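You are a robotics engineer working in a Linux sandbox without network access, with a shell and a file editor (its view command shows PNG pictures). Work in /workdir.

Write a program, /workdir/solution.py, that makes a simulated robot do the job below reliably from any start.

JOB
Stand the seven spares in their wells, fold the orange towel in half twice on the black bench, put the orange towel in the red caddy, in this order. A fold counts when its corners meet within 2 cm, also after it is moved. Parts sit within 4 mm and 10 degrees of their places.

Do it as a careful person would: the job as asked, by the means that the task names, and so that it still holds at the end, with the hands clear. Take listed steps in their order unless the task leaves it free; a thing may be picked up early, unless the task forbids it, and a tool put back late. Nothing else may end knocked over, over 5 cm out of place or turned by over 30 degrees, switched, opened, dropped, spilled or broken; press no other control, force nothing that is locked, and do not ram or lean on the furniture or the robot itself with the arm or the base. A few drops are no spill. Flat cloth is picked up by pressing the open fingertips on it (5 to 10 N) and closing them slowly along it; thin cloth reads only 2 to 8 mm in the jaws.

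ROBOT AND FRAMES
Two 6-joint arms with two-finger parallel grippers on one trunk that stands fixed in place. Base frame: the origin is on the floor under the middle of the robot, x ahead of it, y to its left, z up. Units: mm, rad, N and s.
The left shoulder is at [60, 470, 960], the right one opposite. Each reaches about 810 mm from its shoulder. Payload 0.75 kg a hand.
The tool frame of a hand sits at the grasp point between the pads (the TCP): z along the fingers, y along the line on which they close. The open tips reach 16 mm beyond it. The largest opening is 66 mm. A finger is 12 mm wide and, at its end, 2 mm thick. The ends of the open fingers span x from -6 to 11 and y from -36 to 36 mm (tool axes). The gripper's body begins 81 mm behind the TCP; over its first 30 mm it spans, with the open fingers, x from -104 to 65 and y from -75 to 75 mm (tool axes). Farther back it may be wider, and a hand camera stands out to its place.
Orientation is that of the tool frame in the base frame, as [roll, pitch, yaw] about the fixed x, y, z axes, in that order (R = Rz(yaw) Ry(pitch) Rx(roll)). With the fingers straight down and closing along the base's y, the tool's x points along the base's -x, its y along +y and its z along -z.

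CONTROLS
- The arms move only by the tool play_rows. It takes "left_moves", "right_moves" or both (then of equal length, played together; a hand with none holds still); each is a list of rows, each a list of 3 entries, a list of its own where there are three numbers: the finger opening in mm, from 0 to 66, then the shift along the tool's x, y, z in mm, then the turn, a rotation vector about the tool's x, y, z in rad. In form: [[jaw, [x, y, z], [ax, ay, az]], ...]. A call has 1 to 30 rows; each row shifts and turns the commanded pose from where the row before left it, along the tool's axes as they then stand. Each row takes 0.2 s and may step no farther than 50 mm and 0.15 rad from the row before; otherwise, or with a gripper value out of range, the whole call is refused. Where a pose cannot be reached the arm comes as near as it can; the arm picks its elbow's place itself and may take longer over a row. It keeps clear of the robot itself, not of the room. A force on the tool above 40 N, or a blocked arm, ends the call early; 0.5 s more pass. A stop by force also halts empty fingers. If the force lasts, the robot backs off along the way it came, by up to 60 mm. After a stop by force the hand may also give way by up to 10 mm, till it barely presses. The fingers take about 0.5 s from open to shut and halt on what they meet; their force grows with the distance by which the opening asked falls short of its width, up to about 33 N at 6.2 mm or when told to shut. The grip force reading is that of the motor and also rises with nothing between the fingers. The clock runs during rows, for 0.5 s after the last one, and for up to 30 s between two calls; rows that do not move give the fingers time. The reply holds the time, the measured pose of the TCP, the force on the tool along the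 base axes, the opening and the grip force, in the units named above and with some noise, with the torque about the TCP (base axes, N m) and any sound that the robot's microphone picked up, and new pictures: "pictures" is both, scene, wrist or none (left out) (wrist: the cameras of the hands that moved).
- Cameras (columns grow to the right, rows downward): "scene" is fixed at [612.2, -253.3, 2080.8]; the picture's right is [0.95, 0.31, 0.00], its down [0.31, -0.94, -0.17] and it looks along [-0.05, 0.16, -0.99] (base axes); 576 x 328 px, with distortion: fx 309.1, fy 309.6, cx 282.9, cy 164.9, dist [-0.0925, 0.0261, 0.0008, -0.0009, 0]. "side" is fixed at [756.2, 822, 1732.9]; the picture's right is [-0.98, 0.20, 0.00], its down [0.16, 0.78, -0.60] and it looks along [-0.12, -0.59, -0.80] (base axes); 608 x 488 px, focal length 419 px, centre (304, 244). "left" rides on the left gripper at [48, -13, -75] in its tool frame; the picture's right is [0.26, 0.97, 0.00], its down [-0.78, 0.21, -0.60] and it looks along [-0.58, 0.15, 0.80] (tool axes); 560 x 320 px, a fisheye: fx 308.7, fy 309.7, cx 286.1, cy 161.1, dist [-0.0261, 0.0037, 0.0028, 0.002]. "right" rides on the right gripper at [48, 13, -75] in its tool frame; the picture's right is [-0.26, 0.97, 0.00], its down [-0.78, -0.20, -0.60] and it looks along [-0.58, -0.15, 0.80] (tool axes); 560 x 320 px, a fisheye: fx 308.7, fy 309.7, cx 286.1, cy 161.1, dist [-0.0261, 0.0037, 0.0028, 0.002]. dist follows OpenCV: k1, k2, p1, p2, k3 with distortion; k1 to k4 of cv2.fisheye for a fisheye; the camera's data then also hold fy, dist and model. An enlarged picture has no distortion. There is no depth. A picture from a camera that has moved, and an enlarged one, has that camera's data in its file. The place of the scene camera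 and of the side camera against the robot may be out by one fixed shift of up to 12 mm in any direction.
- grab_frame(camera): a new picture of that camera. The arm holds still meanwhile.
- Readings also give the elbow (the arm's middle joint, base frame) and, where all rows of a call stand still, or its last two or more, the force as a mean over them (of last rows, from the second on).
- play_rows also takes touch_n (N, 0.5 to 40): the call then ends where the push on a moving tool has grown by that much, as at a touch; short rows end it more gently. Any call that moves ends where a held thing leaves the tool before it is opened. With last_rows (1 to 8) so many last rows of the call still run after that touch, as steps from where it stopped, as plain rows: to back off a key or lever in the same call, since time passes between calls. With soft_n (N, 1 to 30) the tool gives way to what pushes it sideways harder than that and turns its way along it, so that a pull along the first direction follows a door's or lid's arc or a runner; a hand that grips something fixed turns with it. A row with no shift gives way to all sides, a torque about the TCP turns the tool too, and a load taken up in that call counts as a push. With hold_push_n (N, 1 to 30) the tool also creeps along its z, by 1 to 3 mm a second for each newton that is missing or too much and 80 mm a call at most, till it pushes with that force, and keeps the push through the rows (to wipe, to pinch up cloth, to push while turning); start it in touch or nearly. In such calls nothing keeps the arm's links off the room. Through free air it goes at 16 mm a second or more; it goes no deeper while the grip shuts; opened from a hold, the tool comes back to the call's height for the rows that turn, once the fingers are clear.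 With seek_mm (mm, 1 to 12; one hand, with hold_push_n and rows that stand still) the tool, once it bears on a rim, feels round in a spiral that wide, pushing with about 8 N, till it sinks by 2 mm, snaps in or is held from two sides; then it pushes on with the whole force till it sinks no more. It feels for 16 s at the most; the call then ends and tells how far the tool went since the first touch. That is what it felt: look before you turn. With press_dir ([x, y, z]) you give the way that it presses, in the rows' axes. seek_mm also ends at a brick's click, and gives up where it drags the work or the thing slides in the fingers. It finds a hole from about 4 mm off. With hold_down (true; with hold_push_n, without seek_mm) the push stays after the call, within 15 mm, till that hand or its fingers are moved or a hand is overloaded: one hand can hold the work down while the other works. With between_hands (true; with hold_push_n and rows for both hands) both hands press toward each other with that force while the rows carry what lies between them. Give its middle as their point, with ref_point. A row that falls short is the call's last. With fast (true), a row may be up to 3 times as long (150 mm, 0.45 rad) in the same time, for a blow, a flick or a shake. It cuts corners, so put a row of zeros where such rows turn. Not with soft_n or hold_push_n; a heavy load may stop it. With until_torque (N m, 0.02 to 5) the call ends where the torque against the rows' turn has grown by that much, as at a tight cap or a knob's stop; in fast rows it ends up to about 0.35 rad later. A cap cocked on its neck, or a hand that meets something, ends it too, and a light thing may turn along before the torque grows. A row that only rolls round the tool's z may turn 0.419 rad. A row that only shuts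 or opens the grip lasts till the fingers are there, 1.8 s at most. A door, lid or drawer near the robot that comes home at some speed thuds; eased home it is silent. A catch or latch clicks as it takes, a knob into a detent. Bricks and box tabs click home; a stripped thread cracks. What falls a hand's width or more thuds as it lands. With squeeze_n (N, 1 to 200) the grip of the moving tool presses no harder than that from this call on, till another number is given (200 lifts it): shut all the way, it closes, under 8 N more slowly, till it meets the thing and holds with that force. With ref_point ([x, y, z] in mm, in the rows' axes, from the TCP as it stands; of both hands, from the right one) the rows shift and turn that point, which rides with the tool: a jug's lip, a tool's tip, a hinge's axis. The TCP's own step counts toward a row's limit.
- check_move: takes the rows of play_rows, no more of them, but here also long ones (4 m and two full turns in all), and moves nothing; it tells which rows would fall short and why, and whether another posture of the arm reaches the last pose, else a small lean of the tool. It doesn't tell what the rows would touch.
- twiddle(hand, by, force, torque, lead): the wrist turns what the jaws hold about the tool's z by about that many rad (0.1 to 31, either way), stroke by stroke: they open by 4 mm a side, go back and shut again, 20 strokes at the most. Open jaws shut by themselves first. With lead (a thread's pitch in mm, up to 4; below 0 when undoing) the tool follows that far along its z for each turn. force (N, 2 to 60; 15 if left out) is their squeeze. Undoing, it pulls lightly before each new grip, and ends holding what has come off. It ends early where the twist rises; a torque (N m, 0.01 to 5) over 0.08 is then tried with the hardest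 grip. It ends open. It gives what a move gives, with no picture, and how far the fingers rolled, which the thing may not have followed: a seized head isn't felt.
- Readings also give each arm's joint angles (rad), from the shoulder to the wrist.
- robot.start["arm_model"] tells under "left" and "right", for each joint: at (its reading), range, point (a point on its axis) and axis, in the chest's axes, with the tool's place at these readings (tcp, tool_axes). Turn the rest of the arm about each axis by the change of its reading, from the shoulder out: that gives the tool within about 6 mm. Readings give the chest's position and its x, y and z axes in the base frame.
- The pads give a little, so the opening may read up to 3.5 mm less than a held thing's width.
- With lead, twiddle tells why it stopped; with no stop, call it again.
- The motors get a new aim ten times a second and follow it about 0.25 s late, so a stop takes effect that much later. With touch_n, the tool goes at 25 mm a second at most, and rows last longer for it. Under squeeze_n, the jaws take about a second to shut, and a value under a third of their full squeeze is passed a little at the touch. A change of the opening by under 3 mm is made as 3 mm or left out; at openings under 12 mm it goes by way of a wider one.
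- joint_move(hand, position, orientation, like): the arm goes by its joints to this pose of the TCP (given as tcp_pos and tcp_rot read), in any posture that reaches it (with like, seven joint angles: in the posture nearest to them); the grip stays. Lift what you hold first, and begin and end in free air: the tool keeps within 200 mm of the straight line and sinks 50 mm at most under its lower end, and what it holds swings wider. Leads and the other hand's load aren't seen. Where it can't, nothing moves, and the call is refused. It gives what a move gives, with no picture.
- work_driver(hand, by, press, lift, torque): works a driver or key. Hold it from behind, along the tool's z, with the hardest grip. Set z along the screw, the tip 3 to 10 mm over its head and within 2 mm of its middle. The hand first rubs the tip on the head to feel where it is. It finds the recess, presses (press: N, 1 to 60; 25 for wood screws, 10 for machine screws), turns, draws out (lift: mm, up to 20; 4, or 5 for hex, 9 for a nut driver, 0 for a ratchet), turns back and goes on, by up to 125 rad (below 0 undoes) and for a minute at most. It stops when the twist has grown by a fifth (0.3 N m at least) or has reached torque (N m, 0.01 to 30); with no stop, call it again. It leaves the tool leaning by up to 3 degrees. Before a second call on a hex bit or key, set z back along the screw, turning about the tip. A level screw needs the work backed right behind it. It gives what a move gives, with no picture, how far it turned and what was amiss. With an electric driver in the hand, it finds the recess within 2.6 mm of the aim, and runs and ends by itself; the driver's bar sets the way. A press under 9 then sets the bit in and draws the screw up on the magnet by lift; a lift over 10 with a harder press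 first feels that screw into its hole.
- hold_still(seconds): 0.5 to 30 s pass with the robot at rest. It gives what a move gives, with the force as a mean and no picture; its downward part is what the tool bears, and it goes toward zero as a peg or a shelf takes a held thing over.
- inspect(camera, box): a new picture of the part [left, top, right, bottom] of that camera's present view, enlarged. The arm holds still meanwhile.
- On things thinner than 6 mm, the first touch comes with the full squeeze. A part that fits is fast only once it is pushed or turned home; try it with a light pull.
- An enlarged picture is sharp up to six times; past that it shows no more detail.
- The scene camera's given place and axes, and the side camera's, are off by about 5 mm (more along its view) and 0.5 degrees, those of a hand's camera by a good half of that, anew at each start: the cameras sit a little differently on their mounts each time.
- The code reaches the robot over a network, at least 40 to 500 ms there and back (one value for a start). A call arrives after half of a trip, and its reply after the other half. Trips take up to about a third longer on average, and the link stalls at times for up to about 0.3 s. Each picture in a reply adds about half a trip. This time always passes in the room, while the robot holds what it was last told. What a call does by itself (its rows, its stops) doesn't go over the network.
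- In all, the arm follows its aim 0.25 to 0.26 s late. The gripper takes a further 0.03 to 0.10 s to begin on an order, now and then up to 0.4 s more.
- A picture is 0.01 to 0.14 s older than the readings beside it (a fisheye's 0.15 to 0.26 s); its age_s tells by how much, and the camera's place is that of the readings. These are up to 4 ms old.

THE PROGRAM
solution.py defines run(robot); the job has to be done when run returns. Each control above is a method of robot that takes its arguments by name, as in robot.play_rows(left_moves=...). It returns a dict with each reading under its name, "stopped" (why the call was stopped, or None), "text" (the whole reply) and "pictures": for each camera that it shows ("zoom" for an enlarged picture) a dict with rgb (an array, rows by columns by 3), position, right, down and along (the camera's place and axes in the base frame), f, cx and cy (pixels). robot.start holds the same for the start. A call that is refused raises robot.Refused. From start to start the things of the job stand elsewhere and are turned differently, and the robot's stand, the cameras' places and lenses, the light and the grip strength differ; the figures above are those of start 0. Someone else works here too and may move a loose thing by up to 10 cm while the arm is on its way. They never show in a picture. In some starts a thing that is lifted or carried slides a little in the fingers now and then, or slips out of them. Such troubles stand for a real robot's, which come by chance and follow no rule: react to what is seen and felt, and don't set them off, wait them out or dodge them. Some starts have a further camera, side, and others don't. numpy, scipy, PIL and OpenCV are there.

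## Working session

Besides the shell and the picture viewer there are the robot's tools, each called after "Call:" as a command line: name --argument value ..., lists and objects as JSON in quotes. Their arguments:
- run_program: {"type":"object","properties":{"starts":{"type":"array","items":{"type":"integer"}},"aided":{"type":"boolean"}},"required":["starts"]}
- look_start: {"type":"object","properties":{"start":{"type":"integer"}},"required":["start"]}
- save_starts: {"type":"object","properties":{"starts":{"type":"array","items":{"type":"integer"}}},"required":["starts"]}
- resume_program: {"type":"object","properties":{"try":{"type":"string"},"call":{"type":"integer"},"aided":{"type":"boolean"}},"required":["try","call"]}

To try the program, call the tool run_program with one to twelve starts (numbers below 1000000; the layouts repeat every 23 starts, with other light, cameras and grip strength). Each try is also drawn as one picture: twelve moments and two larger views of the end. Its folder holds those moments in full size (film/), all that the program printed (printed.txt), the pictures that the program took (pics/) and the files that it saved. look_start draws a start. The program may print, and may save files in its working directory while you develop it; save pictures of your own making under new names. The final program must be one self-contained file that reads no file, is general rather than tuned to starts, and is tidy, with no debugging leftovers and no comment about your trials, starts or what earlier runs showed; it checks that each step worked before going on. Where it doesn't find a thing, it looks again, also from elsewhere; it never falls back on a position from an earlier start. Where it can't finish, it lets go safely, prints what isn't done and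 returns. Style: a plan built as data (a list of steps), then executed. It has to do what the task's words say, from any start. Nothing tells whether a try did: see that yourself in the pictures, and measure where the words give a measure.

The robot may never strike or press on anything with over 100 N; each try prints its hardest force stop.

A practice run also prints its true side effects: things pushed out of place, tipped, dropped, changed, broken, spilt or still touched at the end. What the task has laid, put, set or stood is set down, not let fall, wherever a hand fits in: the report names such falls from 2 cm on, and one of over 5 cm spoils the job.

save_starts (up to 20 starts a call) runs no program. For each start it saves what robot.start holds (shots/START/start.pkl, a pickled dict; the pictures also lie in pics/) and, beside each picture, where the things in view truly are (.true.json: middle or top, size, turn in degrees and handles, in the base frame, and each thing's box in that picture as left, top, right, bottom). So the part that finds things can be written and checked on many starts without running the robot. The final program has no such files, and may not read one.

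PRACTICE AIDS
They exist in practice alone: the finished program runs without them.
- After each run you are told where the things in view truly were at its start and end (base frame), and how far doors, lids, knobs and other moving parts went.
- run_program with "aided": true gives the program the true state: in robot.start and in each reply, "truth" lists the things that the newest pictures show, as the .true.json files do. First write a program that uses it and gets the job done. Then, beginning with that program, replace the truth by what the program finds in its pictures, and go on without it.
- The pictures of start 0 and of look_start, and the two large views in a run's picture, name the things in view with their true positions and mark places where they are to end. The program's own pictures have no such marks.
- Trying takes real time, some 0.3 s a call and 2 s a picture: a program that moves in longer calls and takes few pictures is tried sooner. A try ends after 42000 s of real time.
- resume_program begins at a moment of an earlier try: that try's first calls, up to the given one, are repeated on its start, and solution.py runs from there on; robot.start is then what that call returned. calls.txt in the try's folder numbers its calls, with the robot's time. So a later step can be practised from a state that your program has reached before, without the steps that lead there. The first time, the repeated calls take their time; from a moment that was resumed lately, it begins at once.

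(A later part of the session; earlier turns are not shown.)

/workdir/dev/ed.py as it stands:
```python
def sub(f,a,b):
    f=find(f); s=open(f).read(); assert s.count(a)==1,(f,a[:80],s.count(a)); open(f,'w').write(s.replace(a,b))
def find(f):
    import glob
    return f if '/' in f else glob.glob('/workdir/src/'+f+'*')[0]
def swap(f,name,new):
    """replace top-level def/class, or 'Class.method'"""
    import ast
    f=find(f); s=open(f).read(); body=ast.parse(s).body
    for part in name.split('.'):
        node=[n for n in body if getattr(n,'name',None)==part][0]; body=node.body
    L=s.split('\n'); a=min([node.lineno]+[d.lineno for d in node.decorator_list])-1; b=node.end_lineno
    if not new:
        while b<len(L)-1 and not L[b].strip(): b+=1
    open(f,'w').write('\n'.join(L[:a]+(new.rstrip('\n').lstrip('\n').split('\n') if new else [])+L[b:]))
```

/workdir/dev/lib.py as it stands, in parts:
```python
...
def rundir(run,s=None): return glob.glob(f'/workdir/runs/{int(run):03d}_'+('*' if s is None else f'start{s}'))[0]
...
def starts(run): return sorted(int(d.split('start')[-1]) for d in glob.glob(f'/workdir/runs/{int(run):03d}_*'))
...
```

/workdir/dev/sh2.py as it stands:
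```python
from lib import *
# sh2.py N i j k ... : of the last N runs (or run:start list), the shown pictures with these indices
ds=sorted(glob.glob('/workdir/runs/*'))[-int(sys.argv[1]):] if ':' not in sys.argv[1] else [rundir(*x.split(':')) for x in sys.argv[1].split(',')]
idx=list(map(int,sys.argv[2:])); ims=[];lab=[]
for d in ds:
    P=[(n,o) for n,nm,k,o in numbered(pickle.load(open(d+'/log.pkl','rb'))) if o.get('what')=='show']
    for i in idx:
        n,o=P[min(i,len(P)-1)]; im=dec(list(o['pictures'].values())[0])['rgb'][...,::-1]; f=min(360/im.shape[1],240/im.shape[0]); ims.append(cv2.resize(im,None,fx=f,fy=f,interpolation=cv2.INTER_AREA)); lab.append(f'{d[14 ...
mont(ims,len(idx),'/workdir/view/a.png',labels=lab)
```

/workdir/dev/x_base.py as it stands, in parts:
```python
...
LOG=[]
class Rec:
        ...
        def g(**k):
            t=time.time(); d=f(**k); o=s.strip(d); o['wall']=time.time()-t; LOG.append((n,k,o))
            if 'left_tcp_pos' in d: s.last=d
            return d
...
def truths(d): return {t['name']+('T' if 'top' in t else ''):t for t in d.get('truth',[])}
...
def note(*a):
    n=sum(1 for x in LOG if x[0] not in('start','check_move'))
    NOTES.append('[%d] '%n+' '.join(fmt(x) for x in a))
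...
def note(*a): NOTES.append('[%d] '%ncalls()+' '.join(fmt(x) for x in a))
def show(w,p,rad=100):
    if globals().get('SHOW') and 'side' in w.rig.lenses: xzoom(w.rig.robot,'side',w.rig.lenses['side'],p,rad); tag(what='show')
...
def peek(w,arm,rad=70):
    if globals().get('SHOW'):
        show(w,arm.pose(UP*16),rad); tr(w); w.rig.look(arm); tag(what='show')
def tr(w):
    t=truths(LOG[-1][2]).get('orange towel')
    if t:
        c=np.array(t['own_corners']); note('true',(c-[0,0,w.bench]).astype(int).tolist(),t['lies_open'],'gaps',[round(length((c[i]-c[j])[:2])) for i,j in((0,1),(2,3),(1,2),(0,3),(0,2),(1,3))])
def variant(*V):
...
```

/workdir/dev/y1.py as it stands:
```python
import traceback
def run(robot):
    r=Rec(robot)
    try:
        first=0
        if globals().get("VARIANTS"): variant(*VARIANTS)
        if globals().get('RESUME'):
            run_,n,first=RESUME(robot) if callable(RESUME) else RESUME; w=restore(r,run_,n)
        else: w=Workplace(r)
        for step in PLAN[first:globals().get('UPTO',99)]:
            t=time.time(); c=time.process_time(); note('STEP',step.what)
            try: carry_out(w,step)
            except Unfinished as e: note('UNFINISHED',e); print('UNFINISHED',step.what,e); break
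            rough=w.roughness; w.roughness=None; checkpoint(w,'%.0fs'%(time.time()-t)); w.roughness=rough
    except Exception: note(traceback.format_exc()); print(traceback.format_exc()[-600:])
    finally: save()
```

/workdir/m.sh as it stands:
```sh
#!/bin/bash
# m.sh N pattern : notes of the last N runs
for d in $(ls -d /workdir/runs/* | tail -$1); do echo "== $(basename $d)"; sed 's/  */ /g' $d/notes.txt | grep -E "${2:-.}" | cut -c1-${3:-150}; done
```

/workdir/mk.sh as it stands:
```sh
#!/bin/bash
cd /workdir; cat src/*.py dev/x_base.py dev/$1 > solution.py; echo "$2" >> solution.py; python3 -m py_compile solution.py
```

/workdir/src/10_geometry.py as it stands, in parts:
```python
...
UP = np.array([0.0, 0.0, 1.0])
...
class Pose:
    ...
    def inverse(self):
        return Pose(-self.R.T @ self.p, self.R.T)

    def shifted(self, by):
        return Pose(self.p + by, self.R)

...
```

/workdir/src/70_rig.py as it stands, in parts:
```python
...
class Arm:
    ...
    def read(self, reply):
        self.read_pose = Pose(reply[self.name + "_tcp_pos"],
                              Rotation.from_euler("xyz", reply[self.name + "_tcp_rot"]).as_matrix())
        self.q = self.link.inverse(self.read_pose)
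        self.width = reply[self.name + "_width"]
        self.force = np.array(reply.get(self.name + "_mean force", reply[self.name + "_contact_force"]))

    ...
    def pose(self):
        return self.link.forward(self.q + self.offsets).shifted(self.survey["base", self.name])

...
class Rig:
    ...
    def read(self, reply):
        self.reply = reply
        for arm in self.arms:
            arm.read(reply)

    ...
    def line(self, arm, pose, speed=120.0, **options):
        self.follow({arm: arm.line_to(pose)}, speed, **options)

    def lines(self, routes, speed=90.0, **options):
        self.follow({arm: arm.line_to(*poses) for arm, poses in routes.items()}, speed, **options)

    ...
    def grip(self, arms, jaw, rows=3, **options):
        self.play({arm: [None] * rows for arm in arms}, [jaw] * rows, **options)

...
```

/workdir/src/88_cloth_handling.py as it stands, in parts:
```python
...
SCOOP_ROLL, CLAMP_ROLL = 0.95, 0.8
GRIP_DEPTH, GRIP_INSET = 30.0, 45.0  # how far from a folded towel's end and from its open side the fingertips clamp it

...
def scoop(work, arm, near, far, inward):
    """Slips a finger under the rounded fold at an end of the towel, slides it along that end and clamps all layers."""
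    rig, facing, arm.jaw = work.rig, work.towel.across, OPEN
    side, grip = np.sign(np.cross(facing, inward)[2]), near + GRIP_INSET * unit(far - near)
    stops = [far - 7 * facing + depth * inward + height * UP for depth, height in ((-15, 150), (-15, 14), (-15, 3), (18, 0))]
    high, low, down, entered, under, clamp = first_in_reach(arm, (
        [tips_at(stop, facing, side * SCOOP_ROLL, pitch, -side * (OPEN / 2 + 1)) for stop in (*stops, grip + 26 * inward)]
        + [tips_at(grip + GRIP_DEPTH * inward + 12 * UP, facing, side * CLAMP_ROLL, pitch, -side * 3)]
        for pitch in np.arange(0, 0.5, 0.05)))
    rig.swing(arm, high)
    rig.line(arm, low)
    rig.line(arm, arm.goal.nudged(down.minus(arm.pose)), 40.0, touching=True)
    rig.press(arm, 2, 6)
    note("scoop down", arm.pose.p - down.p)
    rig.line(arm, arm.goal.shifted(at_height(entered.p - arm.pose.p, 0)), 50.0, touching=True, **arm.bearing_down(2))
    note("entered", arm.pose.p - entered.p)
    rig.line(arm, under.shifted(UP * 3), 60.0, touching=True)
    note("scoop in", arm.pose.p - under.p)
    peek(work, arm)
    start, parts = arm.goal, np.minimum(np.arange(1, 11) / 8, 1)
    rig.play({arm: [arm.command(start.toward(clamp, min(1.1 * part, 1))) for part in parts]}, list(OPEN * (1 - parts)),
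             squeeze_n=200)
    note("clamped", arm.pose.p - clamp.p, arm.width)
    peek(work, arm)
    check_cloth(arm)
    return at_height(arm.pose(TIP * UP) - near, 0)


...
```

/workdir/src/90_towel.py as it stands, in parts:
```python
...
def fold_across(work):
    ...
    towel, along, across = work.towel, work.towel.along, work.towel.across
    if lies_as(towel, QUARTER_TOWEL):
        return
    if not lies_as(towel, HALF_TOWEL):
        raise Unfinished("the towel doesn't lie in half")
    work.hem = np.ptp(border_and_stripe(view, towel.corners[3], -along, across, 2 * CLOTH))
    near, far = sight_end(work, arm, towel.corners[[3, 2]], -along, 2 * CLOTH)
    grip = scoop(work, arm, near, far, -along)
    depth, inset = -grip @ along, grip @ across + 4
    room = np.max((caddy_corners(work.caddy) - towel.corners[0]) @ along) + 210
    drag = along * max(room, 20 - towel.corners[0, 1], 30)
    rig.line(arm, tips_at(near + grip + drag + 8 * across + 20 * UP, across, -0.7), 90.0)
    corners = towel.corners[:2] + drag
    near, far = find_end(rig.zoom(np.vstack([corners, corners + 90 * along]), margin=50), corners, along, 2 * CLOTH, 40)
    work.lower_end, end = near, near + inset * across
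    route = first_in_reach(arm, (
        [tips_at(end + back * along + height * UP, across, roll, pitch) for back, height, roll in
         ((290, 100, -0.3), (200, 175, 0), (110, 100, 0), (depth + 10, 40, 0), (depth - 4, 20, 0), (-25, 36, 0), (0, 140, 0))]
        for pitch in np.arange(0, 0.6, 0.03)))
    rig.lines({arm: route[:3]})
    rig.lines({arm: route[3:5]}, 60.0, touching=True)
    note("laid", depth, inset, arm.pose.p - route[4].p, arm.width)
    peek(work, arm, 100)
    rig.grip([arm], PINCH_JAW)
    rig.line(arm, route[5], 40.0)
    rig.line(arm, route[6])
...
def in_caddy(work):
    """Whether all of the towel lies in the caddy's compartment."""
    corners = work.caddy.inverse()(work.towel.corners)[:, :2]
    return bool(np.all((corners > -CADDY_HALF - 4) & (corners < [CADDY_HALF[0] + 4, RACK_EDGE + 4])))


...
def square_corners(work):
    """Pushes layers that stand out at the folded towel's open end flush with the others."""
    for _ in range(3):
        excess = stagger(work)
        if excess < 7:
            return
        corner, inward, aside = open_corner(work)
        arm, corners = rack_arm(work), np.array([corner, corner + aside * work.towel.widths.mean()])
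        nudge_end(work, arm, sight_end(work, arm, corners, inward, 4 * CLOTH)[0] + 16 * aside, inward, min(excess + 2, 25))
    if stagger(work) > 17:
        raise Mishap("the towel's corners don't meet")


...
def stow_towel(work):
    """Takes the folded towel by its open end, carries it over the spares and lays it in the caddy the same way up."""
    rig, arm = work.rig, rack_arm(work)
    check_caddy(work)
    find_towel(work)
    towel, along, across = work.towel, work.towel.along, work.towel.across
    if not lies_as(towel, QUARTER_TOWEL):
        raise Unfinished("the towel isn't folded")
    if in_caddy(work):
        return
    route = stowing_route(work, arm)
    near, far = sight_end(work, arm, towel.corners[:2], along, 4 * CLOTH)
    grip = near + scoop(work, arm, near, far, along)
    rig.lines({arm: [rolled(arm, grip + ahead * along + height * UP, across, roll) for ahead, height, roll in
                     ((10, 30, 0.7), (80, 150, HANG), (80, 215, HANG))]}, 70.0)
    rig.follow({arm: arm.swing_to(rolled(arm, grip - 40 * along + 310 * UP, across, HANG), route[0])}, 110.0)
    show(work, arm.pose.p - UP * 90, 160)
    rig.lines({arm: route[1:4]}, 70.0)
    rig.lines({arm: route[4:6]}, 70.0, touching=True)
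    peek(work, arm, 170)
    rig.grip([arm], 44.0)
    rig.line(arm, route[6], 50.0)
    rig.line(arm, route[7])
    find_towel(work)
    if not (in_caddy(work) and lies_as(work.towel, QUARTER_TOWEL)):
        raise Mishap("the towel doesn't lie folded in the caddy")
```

View /workdir/view/a.png

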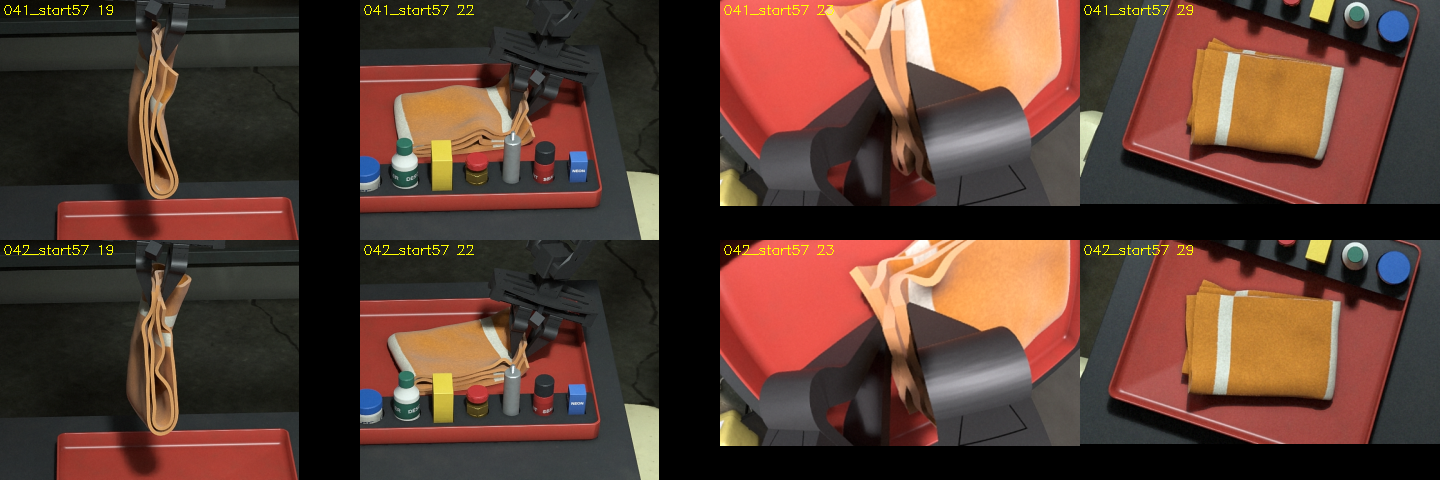

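```bash
cd /workdir/dev && cat > e.py <<'EOF'
from ed import *
sub('90','''    show(work, arm.pose.p - UP * 90, 160)
''','''    peek(work, arm, 200)
''')
sub('90','''    rig.grip([arm], 44.0)
''','''    rig.grip([arm], 44.0)
    peek(work, arm, 170)
''')
sub('88','grip + 26 * inward','grip + (GRIP_DEPTH - 4) * inward')
sub('/workdir/dev/x_base.py','''tr(w); w.rig.look''','''tr(w,arm); w.rig.look''')
sub('/workdir/dev/x_base.py','''def tr(w):
    t=truths(LOG[-1][2]).get('orange towel')
    if t:
''','''def tr(w,arm=None):
    t=truths(LOG[-1][2]).get('orange towel')
    if t and arm: note('true in tool',arm.pose.inverse()(t['own_corners']).round().astype(int).tolist(),arm.width)
    elif t:
''')
EOF
python3 e.py; echo 0 > counter; cd ..; ./mk.sh y1.py "RESUME=('037_start57',551,14); UPTO=15; SHOW=2; TRIES=1; VARIANTS=[dict(GRIP_INSET=62,HANG=.1),dict(GRIP_INSET=62,HANG=.4,GRIP_DEPTH=42)]"
```

```text
(no output)
```

Call:
resume_program --try "037_start57" --call 551 --aided true

```text
start 57: the program ran to its end; ended at 889 s after 32 calls; force stops 0; side effects: none; picture: runs/043_start57/film.png
truly, at the start (base frame, mm): grease pot middle [566.0, 523.0, 763.0], turned 147.0 degrees; small descaler bottle middle [474.0, 415.0, 781.0], turned -117.0 degrees; yellow thermostat carton middle [655.0, 282.0, 774.0], turned -20.0 degrees; drain valve middle [536.0, 438.0, 767.0], turned -95.0 degrees; anode rod middle [433.0, 334.0, 787.0], turned -82.0 degrees; sealant stick middle [549.0, 342.0, 775.0], turned 52.0 degrees; blue lamp carton middle [484.0, 287.0, 766.0], turned 25.0 degrees; orange towel middle [526.0, 26.0, 743.0], its own corners [[421.0, -187.0, 742.0], [672.0, -158.0, 744.0], [625.0, 237.0, 742.0], [383.0, 210.0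, 742.0]], 97% lying open; black bench top [651.0, 5.0, 739.0], turned -88.0 degrees; red caddy top [527.0, -395.0, 743.0], turned -88.0 degrees
truly, at the end (base frame, mm): grease pot middle [663.0, -243.0, 767.0], turned 43.0 degrees; small descaler bottle middle [609.0, -245.0, 785.0], turned 170.0 degrees; yellow thermostat carton middle [562.0, -246.0, 778.0], turned -88.0 degrees; drain valve middle [515.0, -247.0, 771.0], turned -179.0 degrees; anode rod middle [470.0, -248.0, 791.0], turned -156.0 degrees; sealant stick middle [427.0, -250.0, 779.0], turned -21.0 degrees; blue lamp carton middle [383.0, -251.0, 770.0], turned 1.0 degrees; orange towel middle [525.0, -403.0, 755.0], its own corners [[443.0, -332.0, 751.0], [454.0, -330.0, 745.0], [439.0, -340.0, 763.0], [425.0, -341.0, 758.0]], 26% lying open; black bench top [651.0, 5.0, 739.0], turned -88.0 degrees; red caddy top [527.0, -394.0, 743.0], turned -88.0 degrees
```

Call:
resume_program --try "037_start57" --call 551 --aided true

```text
start 57: the program ran to its end; ended at 890 s after 33 calls; force stops 0; side effects: none; picture: runs/044_start57/film.png
truly, at the start (base frame, mm): grease pot middle [566.0, 523.0, 763.0], turned 147.0 degrees; small descaler bottle middle [474.0, 415.0, 781.0], turned -117.0 degrees; yellow thermostat carton middle [655.0, 282.0, 774.0], turned -20.0 degrees; drain valve middle [536.0, 438.0, 767.0], turned -95.0 degrees; anode rod middle [433.0, 334.0, 787.0], turned -82.0 degrees; sealant stick middle [549.0, 342.0, 775.0], turned 52.0 degrees; blue lamp carton middle [484.0, 287.0, 766.0], turned 25.0 degrees; orange towel middle [526.0, 26.0, 743.0], its own corners [[421.0, -187.0, 742.0], [672.0, -158.0, 744.0], [625.0, 237.0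, 742.0], [383.0, 210.0, 742.0]], 97% lying open; black bench top [651.0, 5.0, 739.0], turned -88.0 degrees; red caddy top [527.0, -395.0, 743.0], turned -88.0 degrees
truly, at the end (base frame, mm): grease pot middle [663.0, -243.0, 767.0], turned 43.0 degrees; small descaler bottle middle [609.0, -245.0, 785.0], turned 170.0 degrees; yellow thermostat carton middle [562.0, -246.0, 778.0], turned -88.0 degrees; drain valve middle [515.0, -247.0, 771.0], turned -179.0 degrees; anode rod middle [470.0, -248.0, 791.0], turned -156.0 degrees; sealant stick middle [427.0, -250.0, 779.0], turned -21.0 degrees; blue lamp carton middle [383.0, -251.0, 770.0], turned 1.0 degrees; orange towel middle [511.0, -397.0, 755.0], its own corners [[425.0, -327.0, 751.0], [441.0, -319.0, 746.0], [424.0, -336.0, 763.0], [411.0, -336.0, 758.0]], 27% lying open; black bench top [651.0, 5.0, 739.0], turned -88.0 degrees; red caddy top [527.0, -394.0, 743.0], turned -88.0 degrees
```

```bash
cd /workdir && ./m.sh 2 "VARI|true|TRUE|reach|MISH|Error"; cd dev; python3 sh2.py 2 6 8 10 11
```

```text
== 043_start57
[0] VARIANT {'GRIP_INSET': 62, 'HANG': 0.1}
[554] TRUE ((339 25 7) (342 22 2) (344 25 19) (346 17 14)) 0.26 gaps (4 8 4 11 5 6)
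[563] true in tool ((74 -41 0) (74 -47 1) (67 -29 -10) (66 -37 -14)) 66.00
[566] true in tool ((72 -19 -1) (72 -27 5) (62 4 -17) (63 -11 -18)) 9.20
[570] true in tool ((62 -23 -2) (45 -61 20) (54 10 -12) (55 -1 -18)) 8.80
[574] true in tool ((66 -15 2) (68 -18 28) (52 0 -17) (55 -9 -19)) 9.20
[577] true in tool ((68 -18 21) (69 -9 29) (60 -17 5) (59 -31 4)) 44.20
[583] TRUE ((443 -332 11) (454 -330 5) (439 -340 23) (425 -341 18)) 0.26 gaps (11 14 18 20 9 31)
== 044_start57
[0] VARIANT {'GRIP_INSET': 62, 'HANG': 0.4, 'GRIP_DEPTH': 42}
[554] TRUE ((339 25 7) (342 22 2) (344 25 19) (346 17 14)) 0.26 gaps (4 8 4 11 5 6)
[563] true in tool ((81 -45 -10) (81 -52 -7) (74 -34 -18) (72 -41 -23)) 66.00
[566] true in tool ((76 -25 -10) (76 -37 -2) (67 -3 -23) (68 -13 -26)) 9.20
[571] true in tool ((59 -38 -15) (39 -73 8) (57 11 -19) (60 -12 -28)) 8.80
[575] true in tool ((71 -18 -9) (78 -27 25) (56 12 -23) (61 -8 -28)) 9.50
[578] true in tool ((72 -32 13) (80 -20 26) (63 -26 -3) (63 -38 -6)) 44.50
[584] TRUE ((425 -327 11) (441 -319 6) (424 -336 23) (411 -336 18)) 0.27 gaps (18 13 24 17 9 34)
```

View /workdir/view/a.png

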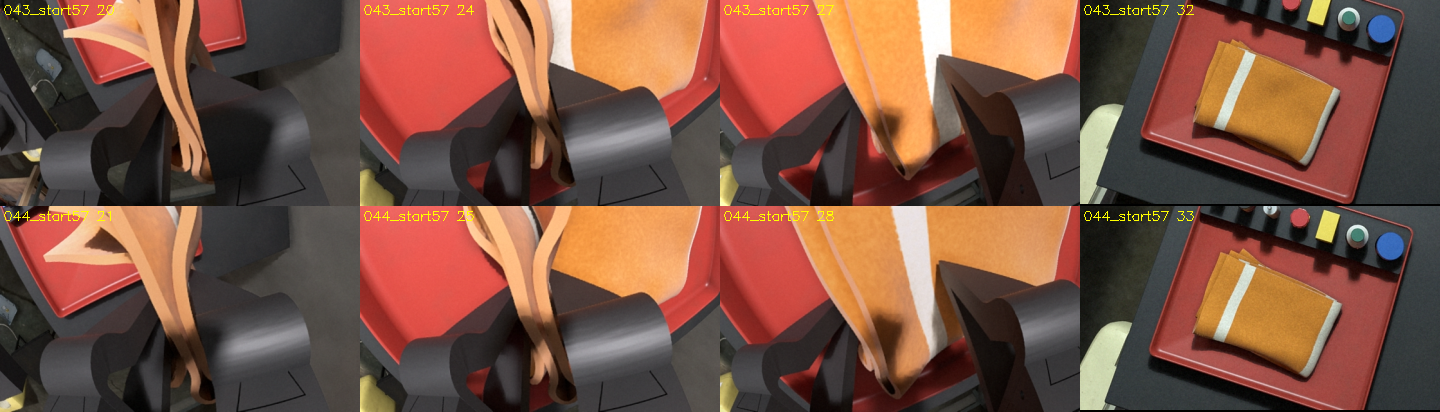

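```bash
cd /workdir/dev && cat > e.py <<'EOF'
from ed import *
sub('88','''    rig.line(arm, under.shifted(UP * 3), 60.0, touching=True)
''','''    rig.lines({arm: [under.shifted(UP * 3 - 14 * facing - 12 * inward), under.shifted(UP * 3)]}, 60.0, touching=True)
''')
sub('88','GRIP_DEPTH, GRIP_INSET = 30.0, 45.0','HANG = 0.1\nGRIP_DEPTH, GRIP_INSET = 30.0, 38.0')
sub('90','grip @ across + 4','grip @ across - 3')
sub('90','(depth + 10, 40, 0), (depth - 4, 20, 0)','(depth + 12, 40, 0), (depth - 2, 20, 0)')
sub('90','if excess < 7:','if excess < (6 if in_caddy(work) else 13):')
sub('90','min(excess + 2, 25)','min(excess + 5, 25)')
EOF
python3 e.py; cd ..; ./mk.sh y1.py "RESUME=('033_start57',511,12); SHOW=2; TRIES=1"
```

```text
(no output)
```

Call:
resume_program --try "033_start57" --call 511 --aided true

```text
start 57: the program ran to its end; ended at 891 s after 74 calls; force stops 0; side effects: none; picture: runs/045_start57/film.png
truly, at the start (base frame, mm): grease pot middle [566.0, 523.0, 763.0], turned 147.0 degrees; small descaler bottle middle [474.0, 415.0, 781.0], turned -117.0 degrees; yellow thermostat carton middle [655.0, 282.0, 774.0], turned -20.0 degrees; drain valve middle [536.0, 438.0, 767.0], turned -95.0 degrees; anode rod middle [433.0, 334.0, 787.0], turned -82.0 degrees; sealant stick middle [549.0, 342.0, 775.0], turned 52.0 degrees; blue lamp carton middle [484.0, 287.0, 766.0], turned 25.0 degrees; orange towel middle [526.0, 26.0, 743.0], its own corners [[421.0, -187.0, 742.0], [672.0, -158.0, 744.0], [625.0, 237.0, 742.0], [383.0, 210.0, 742.0]], 97% lying open; black bench top [651.0, 5.0, 739.0], turned -88.0 degrees; red caddy top [527.0, -395.0, 743.0], turned -88.0 degrees
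truly, at the end (base frame, mm): grease pot middle [663.0, -243.0, 767.0], turned 43.0 degrees; small descaler bottle middle [609.0, -245.0, 785.0], turned 170.0 degrees; yellow thermostat carton middle [562.0, -246.0, 778.0], turned -88.0 degrees; drain valve middle [515.0, -247.0, 771.0], turned -179.0 degrees; anode rod middle [470.0, -248.0, 791.0], turned -156.0 degrees; sealant stick middle [427.0, -250.0, 779.0], turned -21.0 degrees; blue lamp carton middle [383.0, -251.0, 770.0], turned 1.0 degrees; orange towel middle [523.0, -389.0, 755.0], its own corners [[426.0, -345.0, 751.0], [422.0, -344.0, 746.0], [427.0, -351.0, 764.0], [421.0, -351.0, 758.0]], 26% lying open; black bench top [651.0, 5.0, 739.0], turned -88.0 degrees; red caddy top [527.0, -394.0, 743.0], turned -88.0 degrees
```

```bash
cd /workdir && ./m.sh 1 "VARI|true|TRUE|reach|MISH|Error|stagger|squared|CHECK" | uniq -f1; cd dev; python3 sh2.py 1 15 17 20 24
```

```text
== 045_start57
[513] TRUE ((360 -165 7) (362 -165 2) (357 231 2) (352 232 7)) 0.51 gaps (2 5 396 397 396 397)
[522] true in tool ((40 -190 320) (38 -186 323) (37 34 -1) (38 29 -9)) 66.00
[525] true in tool ((39 -257 285) (37 -254 289) (34 4 -3) (37 -1 -10)) 4.80
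[531] true in tool ((39 -28 24) (37 -33 36) (34 5 -4) (38 -4 -8)) 5.10
[538] TRUE ((329 25 7) (332 21 2) (331 28 19) (329 15 14)) 0.27 gaps (5 13 7 10 4 7)
[538] CHECKPOINT 538 87s
[540] TRUE ((329 25 7) (332 21 2) (331 28 19) (329 15 14)) 0.27 gaps (5 13 7 10 4 7)
[540] stagger 9.00 4.81
[540] CHECKPOINT 540 1s
[543] TRUE ((329 25 7) (332 21 2) (331 28 19) (329 15 14)) 0.27 gaps (5 13 7 10 4 7)
[552] true in tool ((42 -35 -8) (39 -40 -6) (41 -21 -12) (40 -28 -22)) 66.00
[555] true in tool ((41 -11 -8) (37 -19 -6) (39 4 -13) (39 -1 -22)) 9.50
[559] true in tool ((32 -18 -5) (28 -23 -5) (27 8 -10) (29 0 -22)) 8.80
[563] true in tool ((34 -16 -5) (30 -22 -4) (27 7 -12) (30 -2 -23)) 9.50
[566] true in tool ((32 -27 1) (32 -31 5) (27 -15 -12) (24 -25 -19)) 44.50
[572] TRUE ((424 -347 11) (421 -345 6) (423 -353 23) (412 -354 18)) 0.26 gaps (4 11 8 14 6 13)
[572] CHECKPOINT 572 120s
[574] TRUE ((424 -347 11) (421 -345 6) (423 -353 23) (412 -354 18)) 0.26 gaps (4 11 8 14 6 13)
[574] stagger 8.00 0.00
[579] squared 13.00 [-3.5 0.6 -1.2]
[580] true in tool ((-3 17 14) (2 18 19) (-4 12 0) (-2 13 6)) 0.00
[585] TRUE ((426 -345 11) (422 -344 6) (427 -351 24) (421 -351 18)) 0.26 gaps (4 6 9 8 6 7)
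[585] stagger 3.50 0.00
[585] CHECKPOINT 585 21s
```

View /workdir/view/a.png

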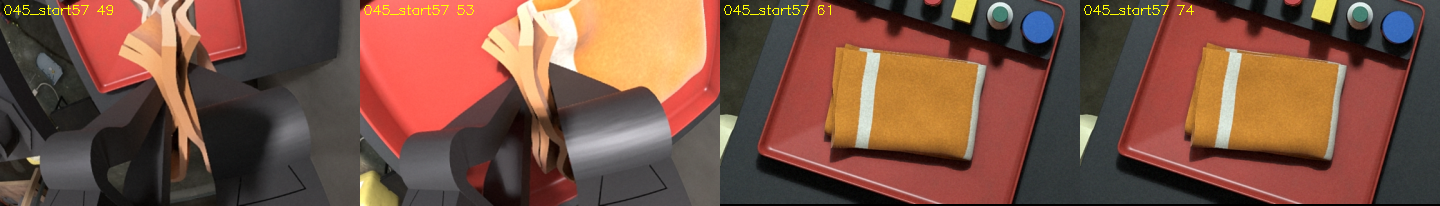

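```bash
cd /workdir/dev && cat > e.py <<'EOF'
from ed import *
sub('90','drag + 8 * across','drag + 22 * across')
EOF
python3 e.py; cat > sm.py <<'EOF'
from lib import *
# summary of a batch
run=int(sys.argv[1])
for s in starts(run):
    d=rundir(run,s); N=open(d+'/notes.txt').read().split('\n'); out=[]; last=None; g=[]
    for l in N:
        if ' TRUE ' in l: v=list(map(int,l.split('gaps (')[1][:-1].split())); last=max(v[:2]) if max(v)>300 else max(v)
        if ' STEP ' in l: step=l
        if 'CHECKPOINT' in l and 'towel' in step and 'find' not in step: g.append('%s@%s'%(last,l.split()[2]))
        if 'MISHAP' in l or 'UNFINI' in l or 'Error' in l: out.append(re.sub(r'MISHAP |stand the | in its well|the ','',l)[:90])
    print(s,'L%d'%(s%23),' '.join(g),'|','; '.join(out[:int(sys.argv[2]) if sys.argv[2:] else 6]),len(out))
EOF
cd ..; ./mk.sh y1.py "SHOW=2; TRIES=5"
```

```text
(no output)
```

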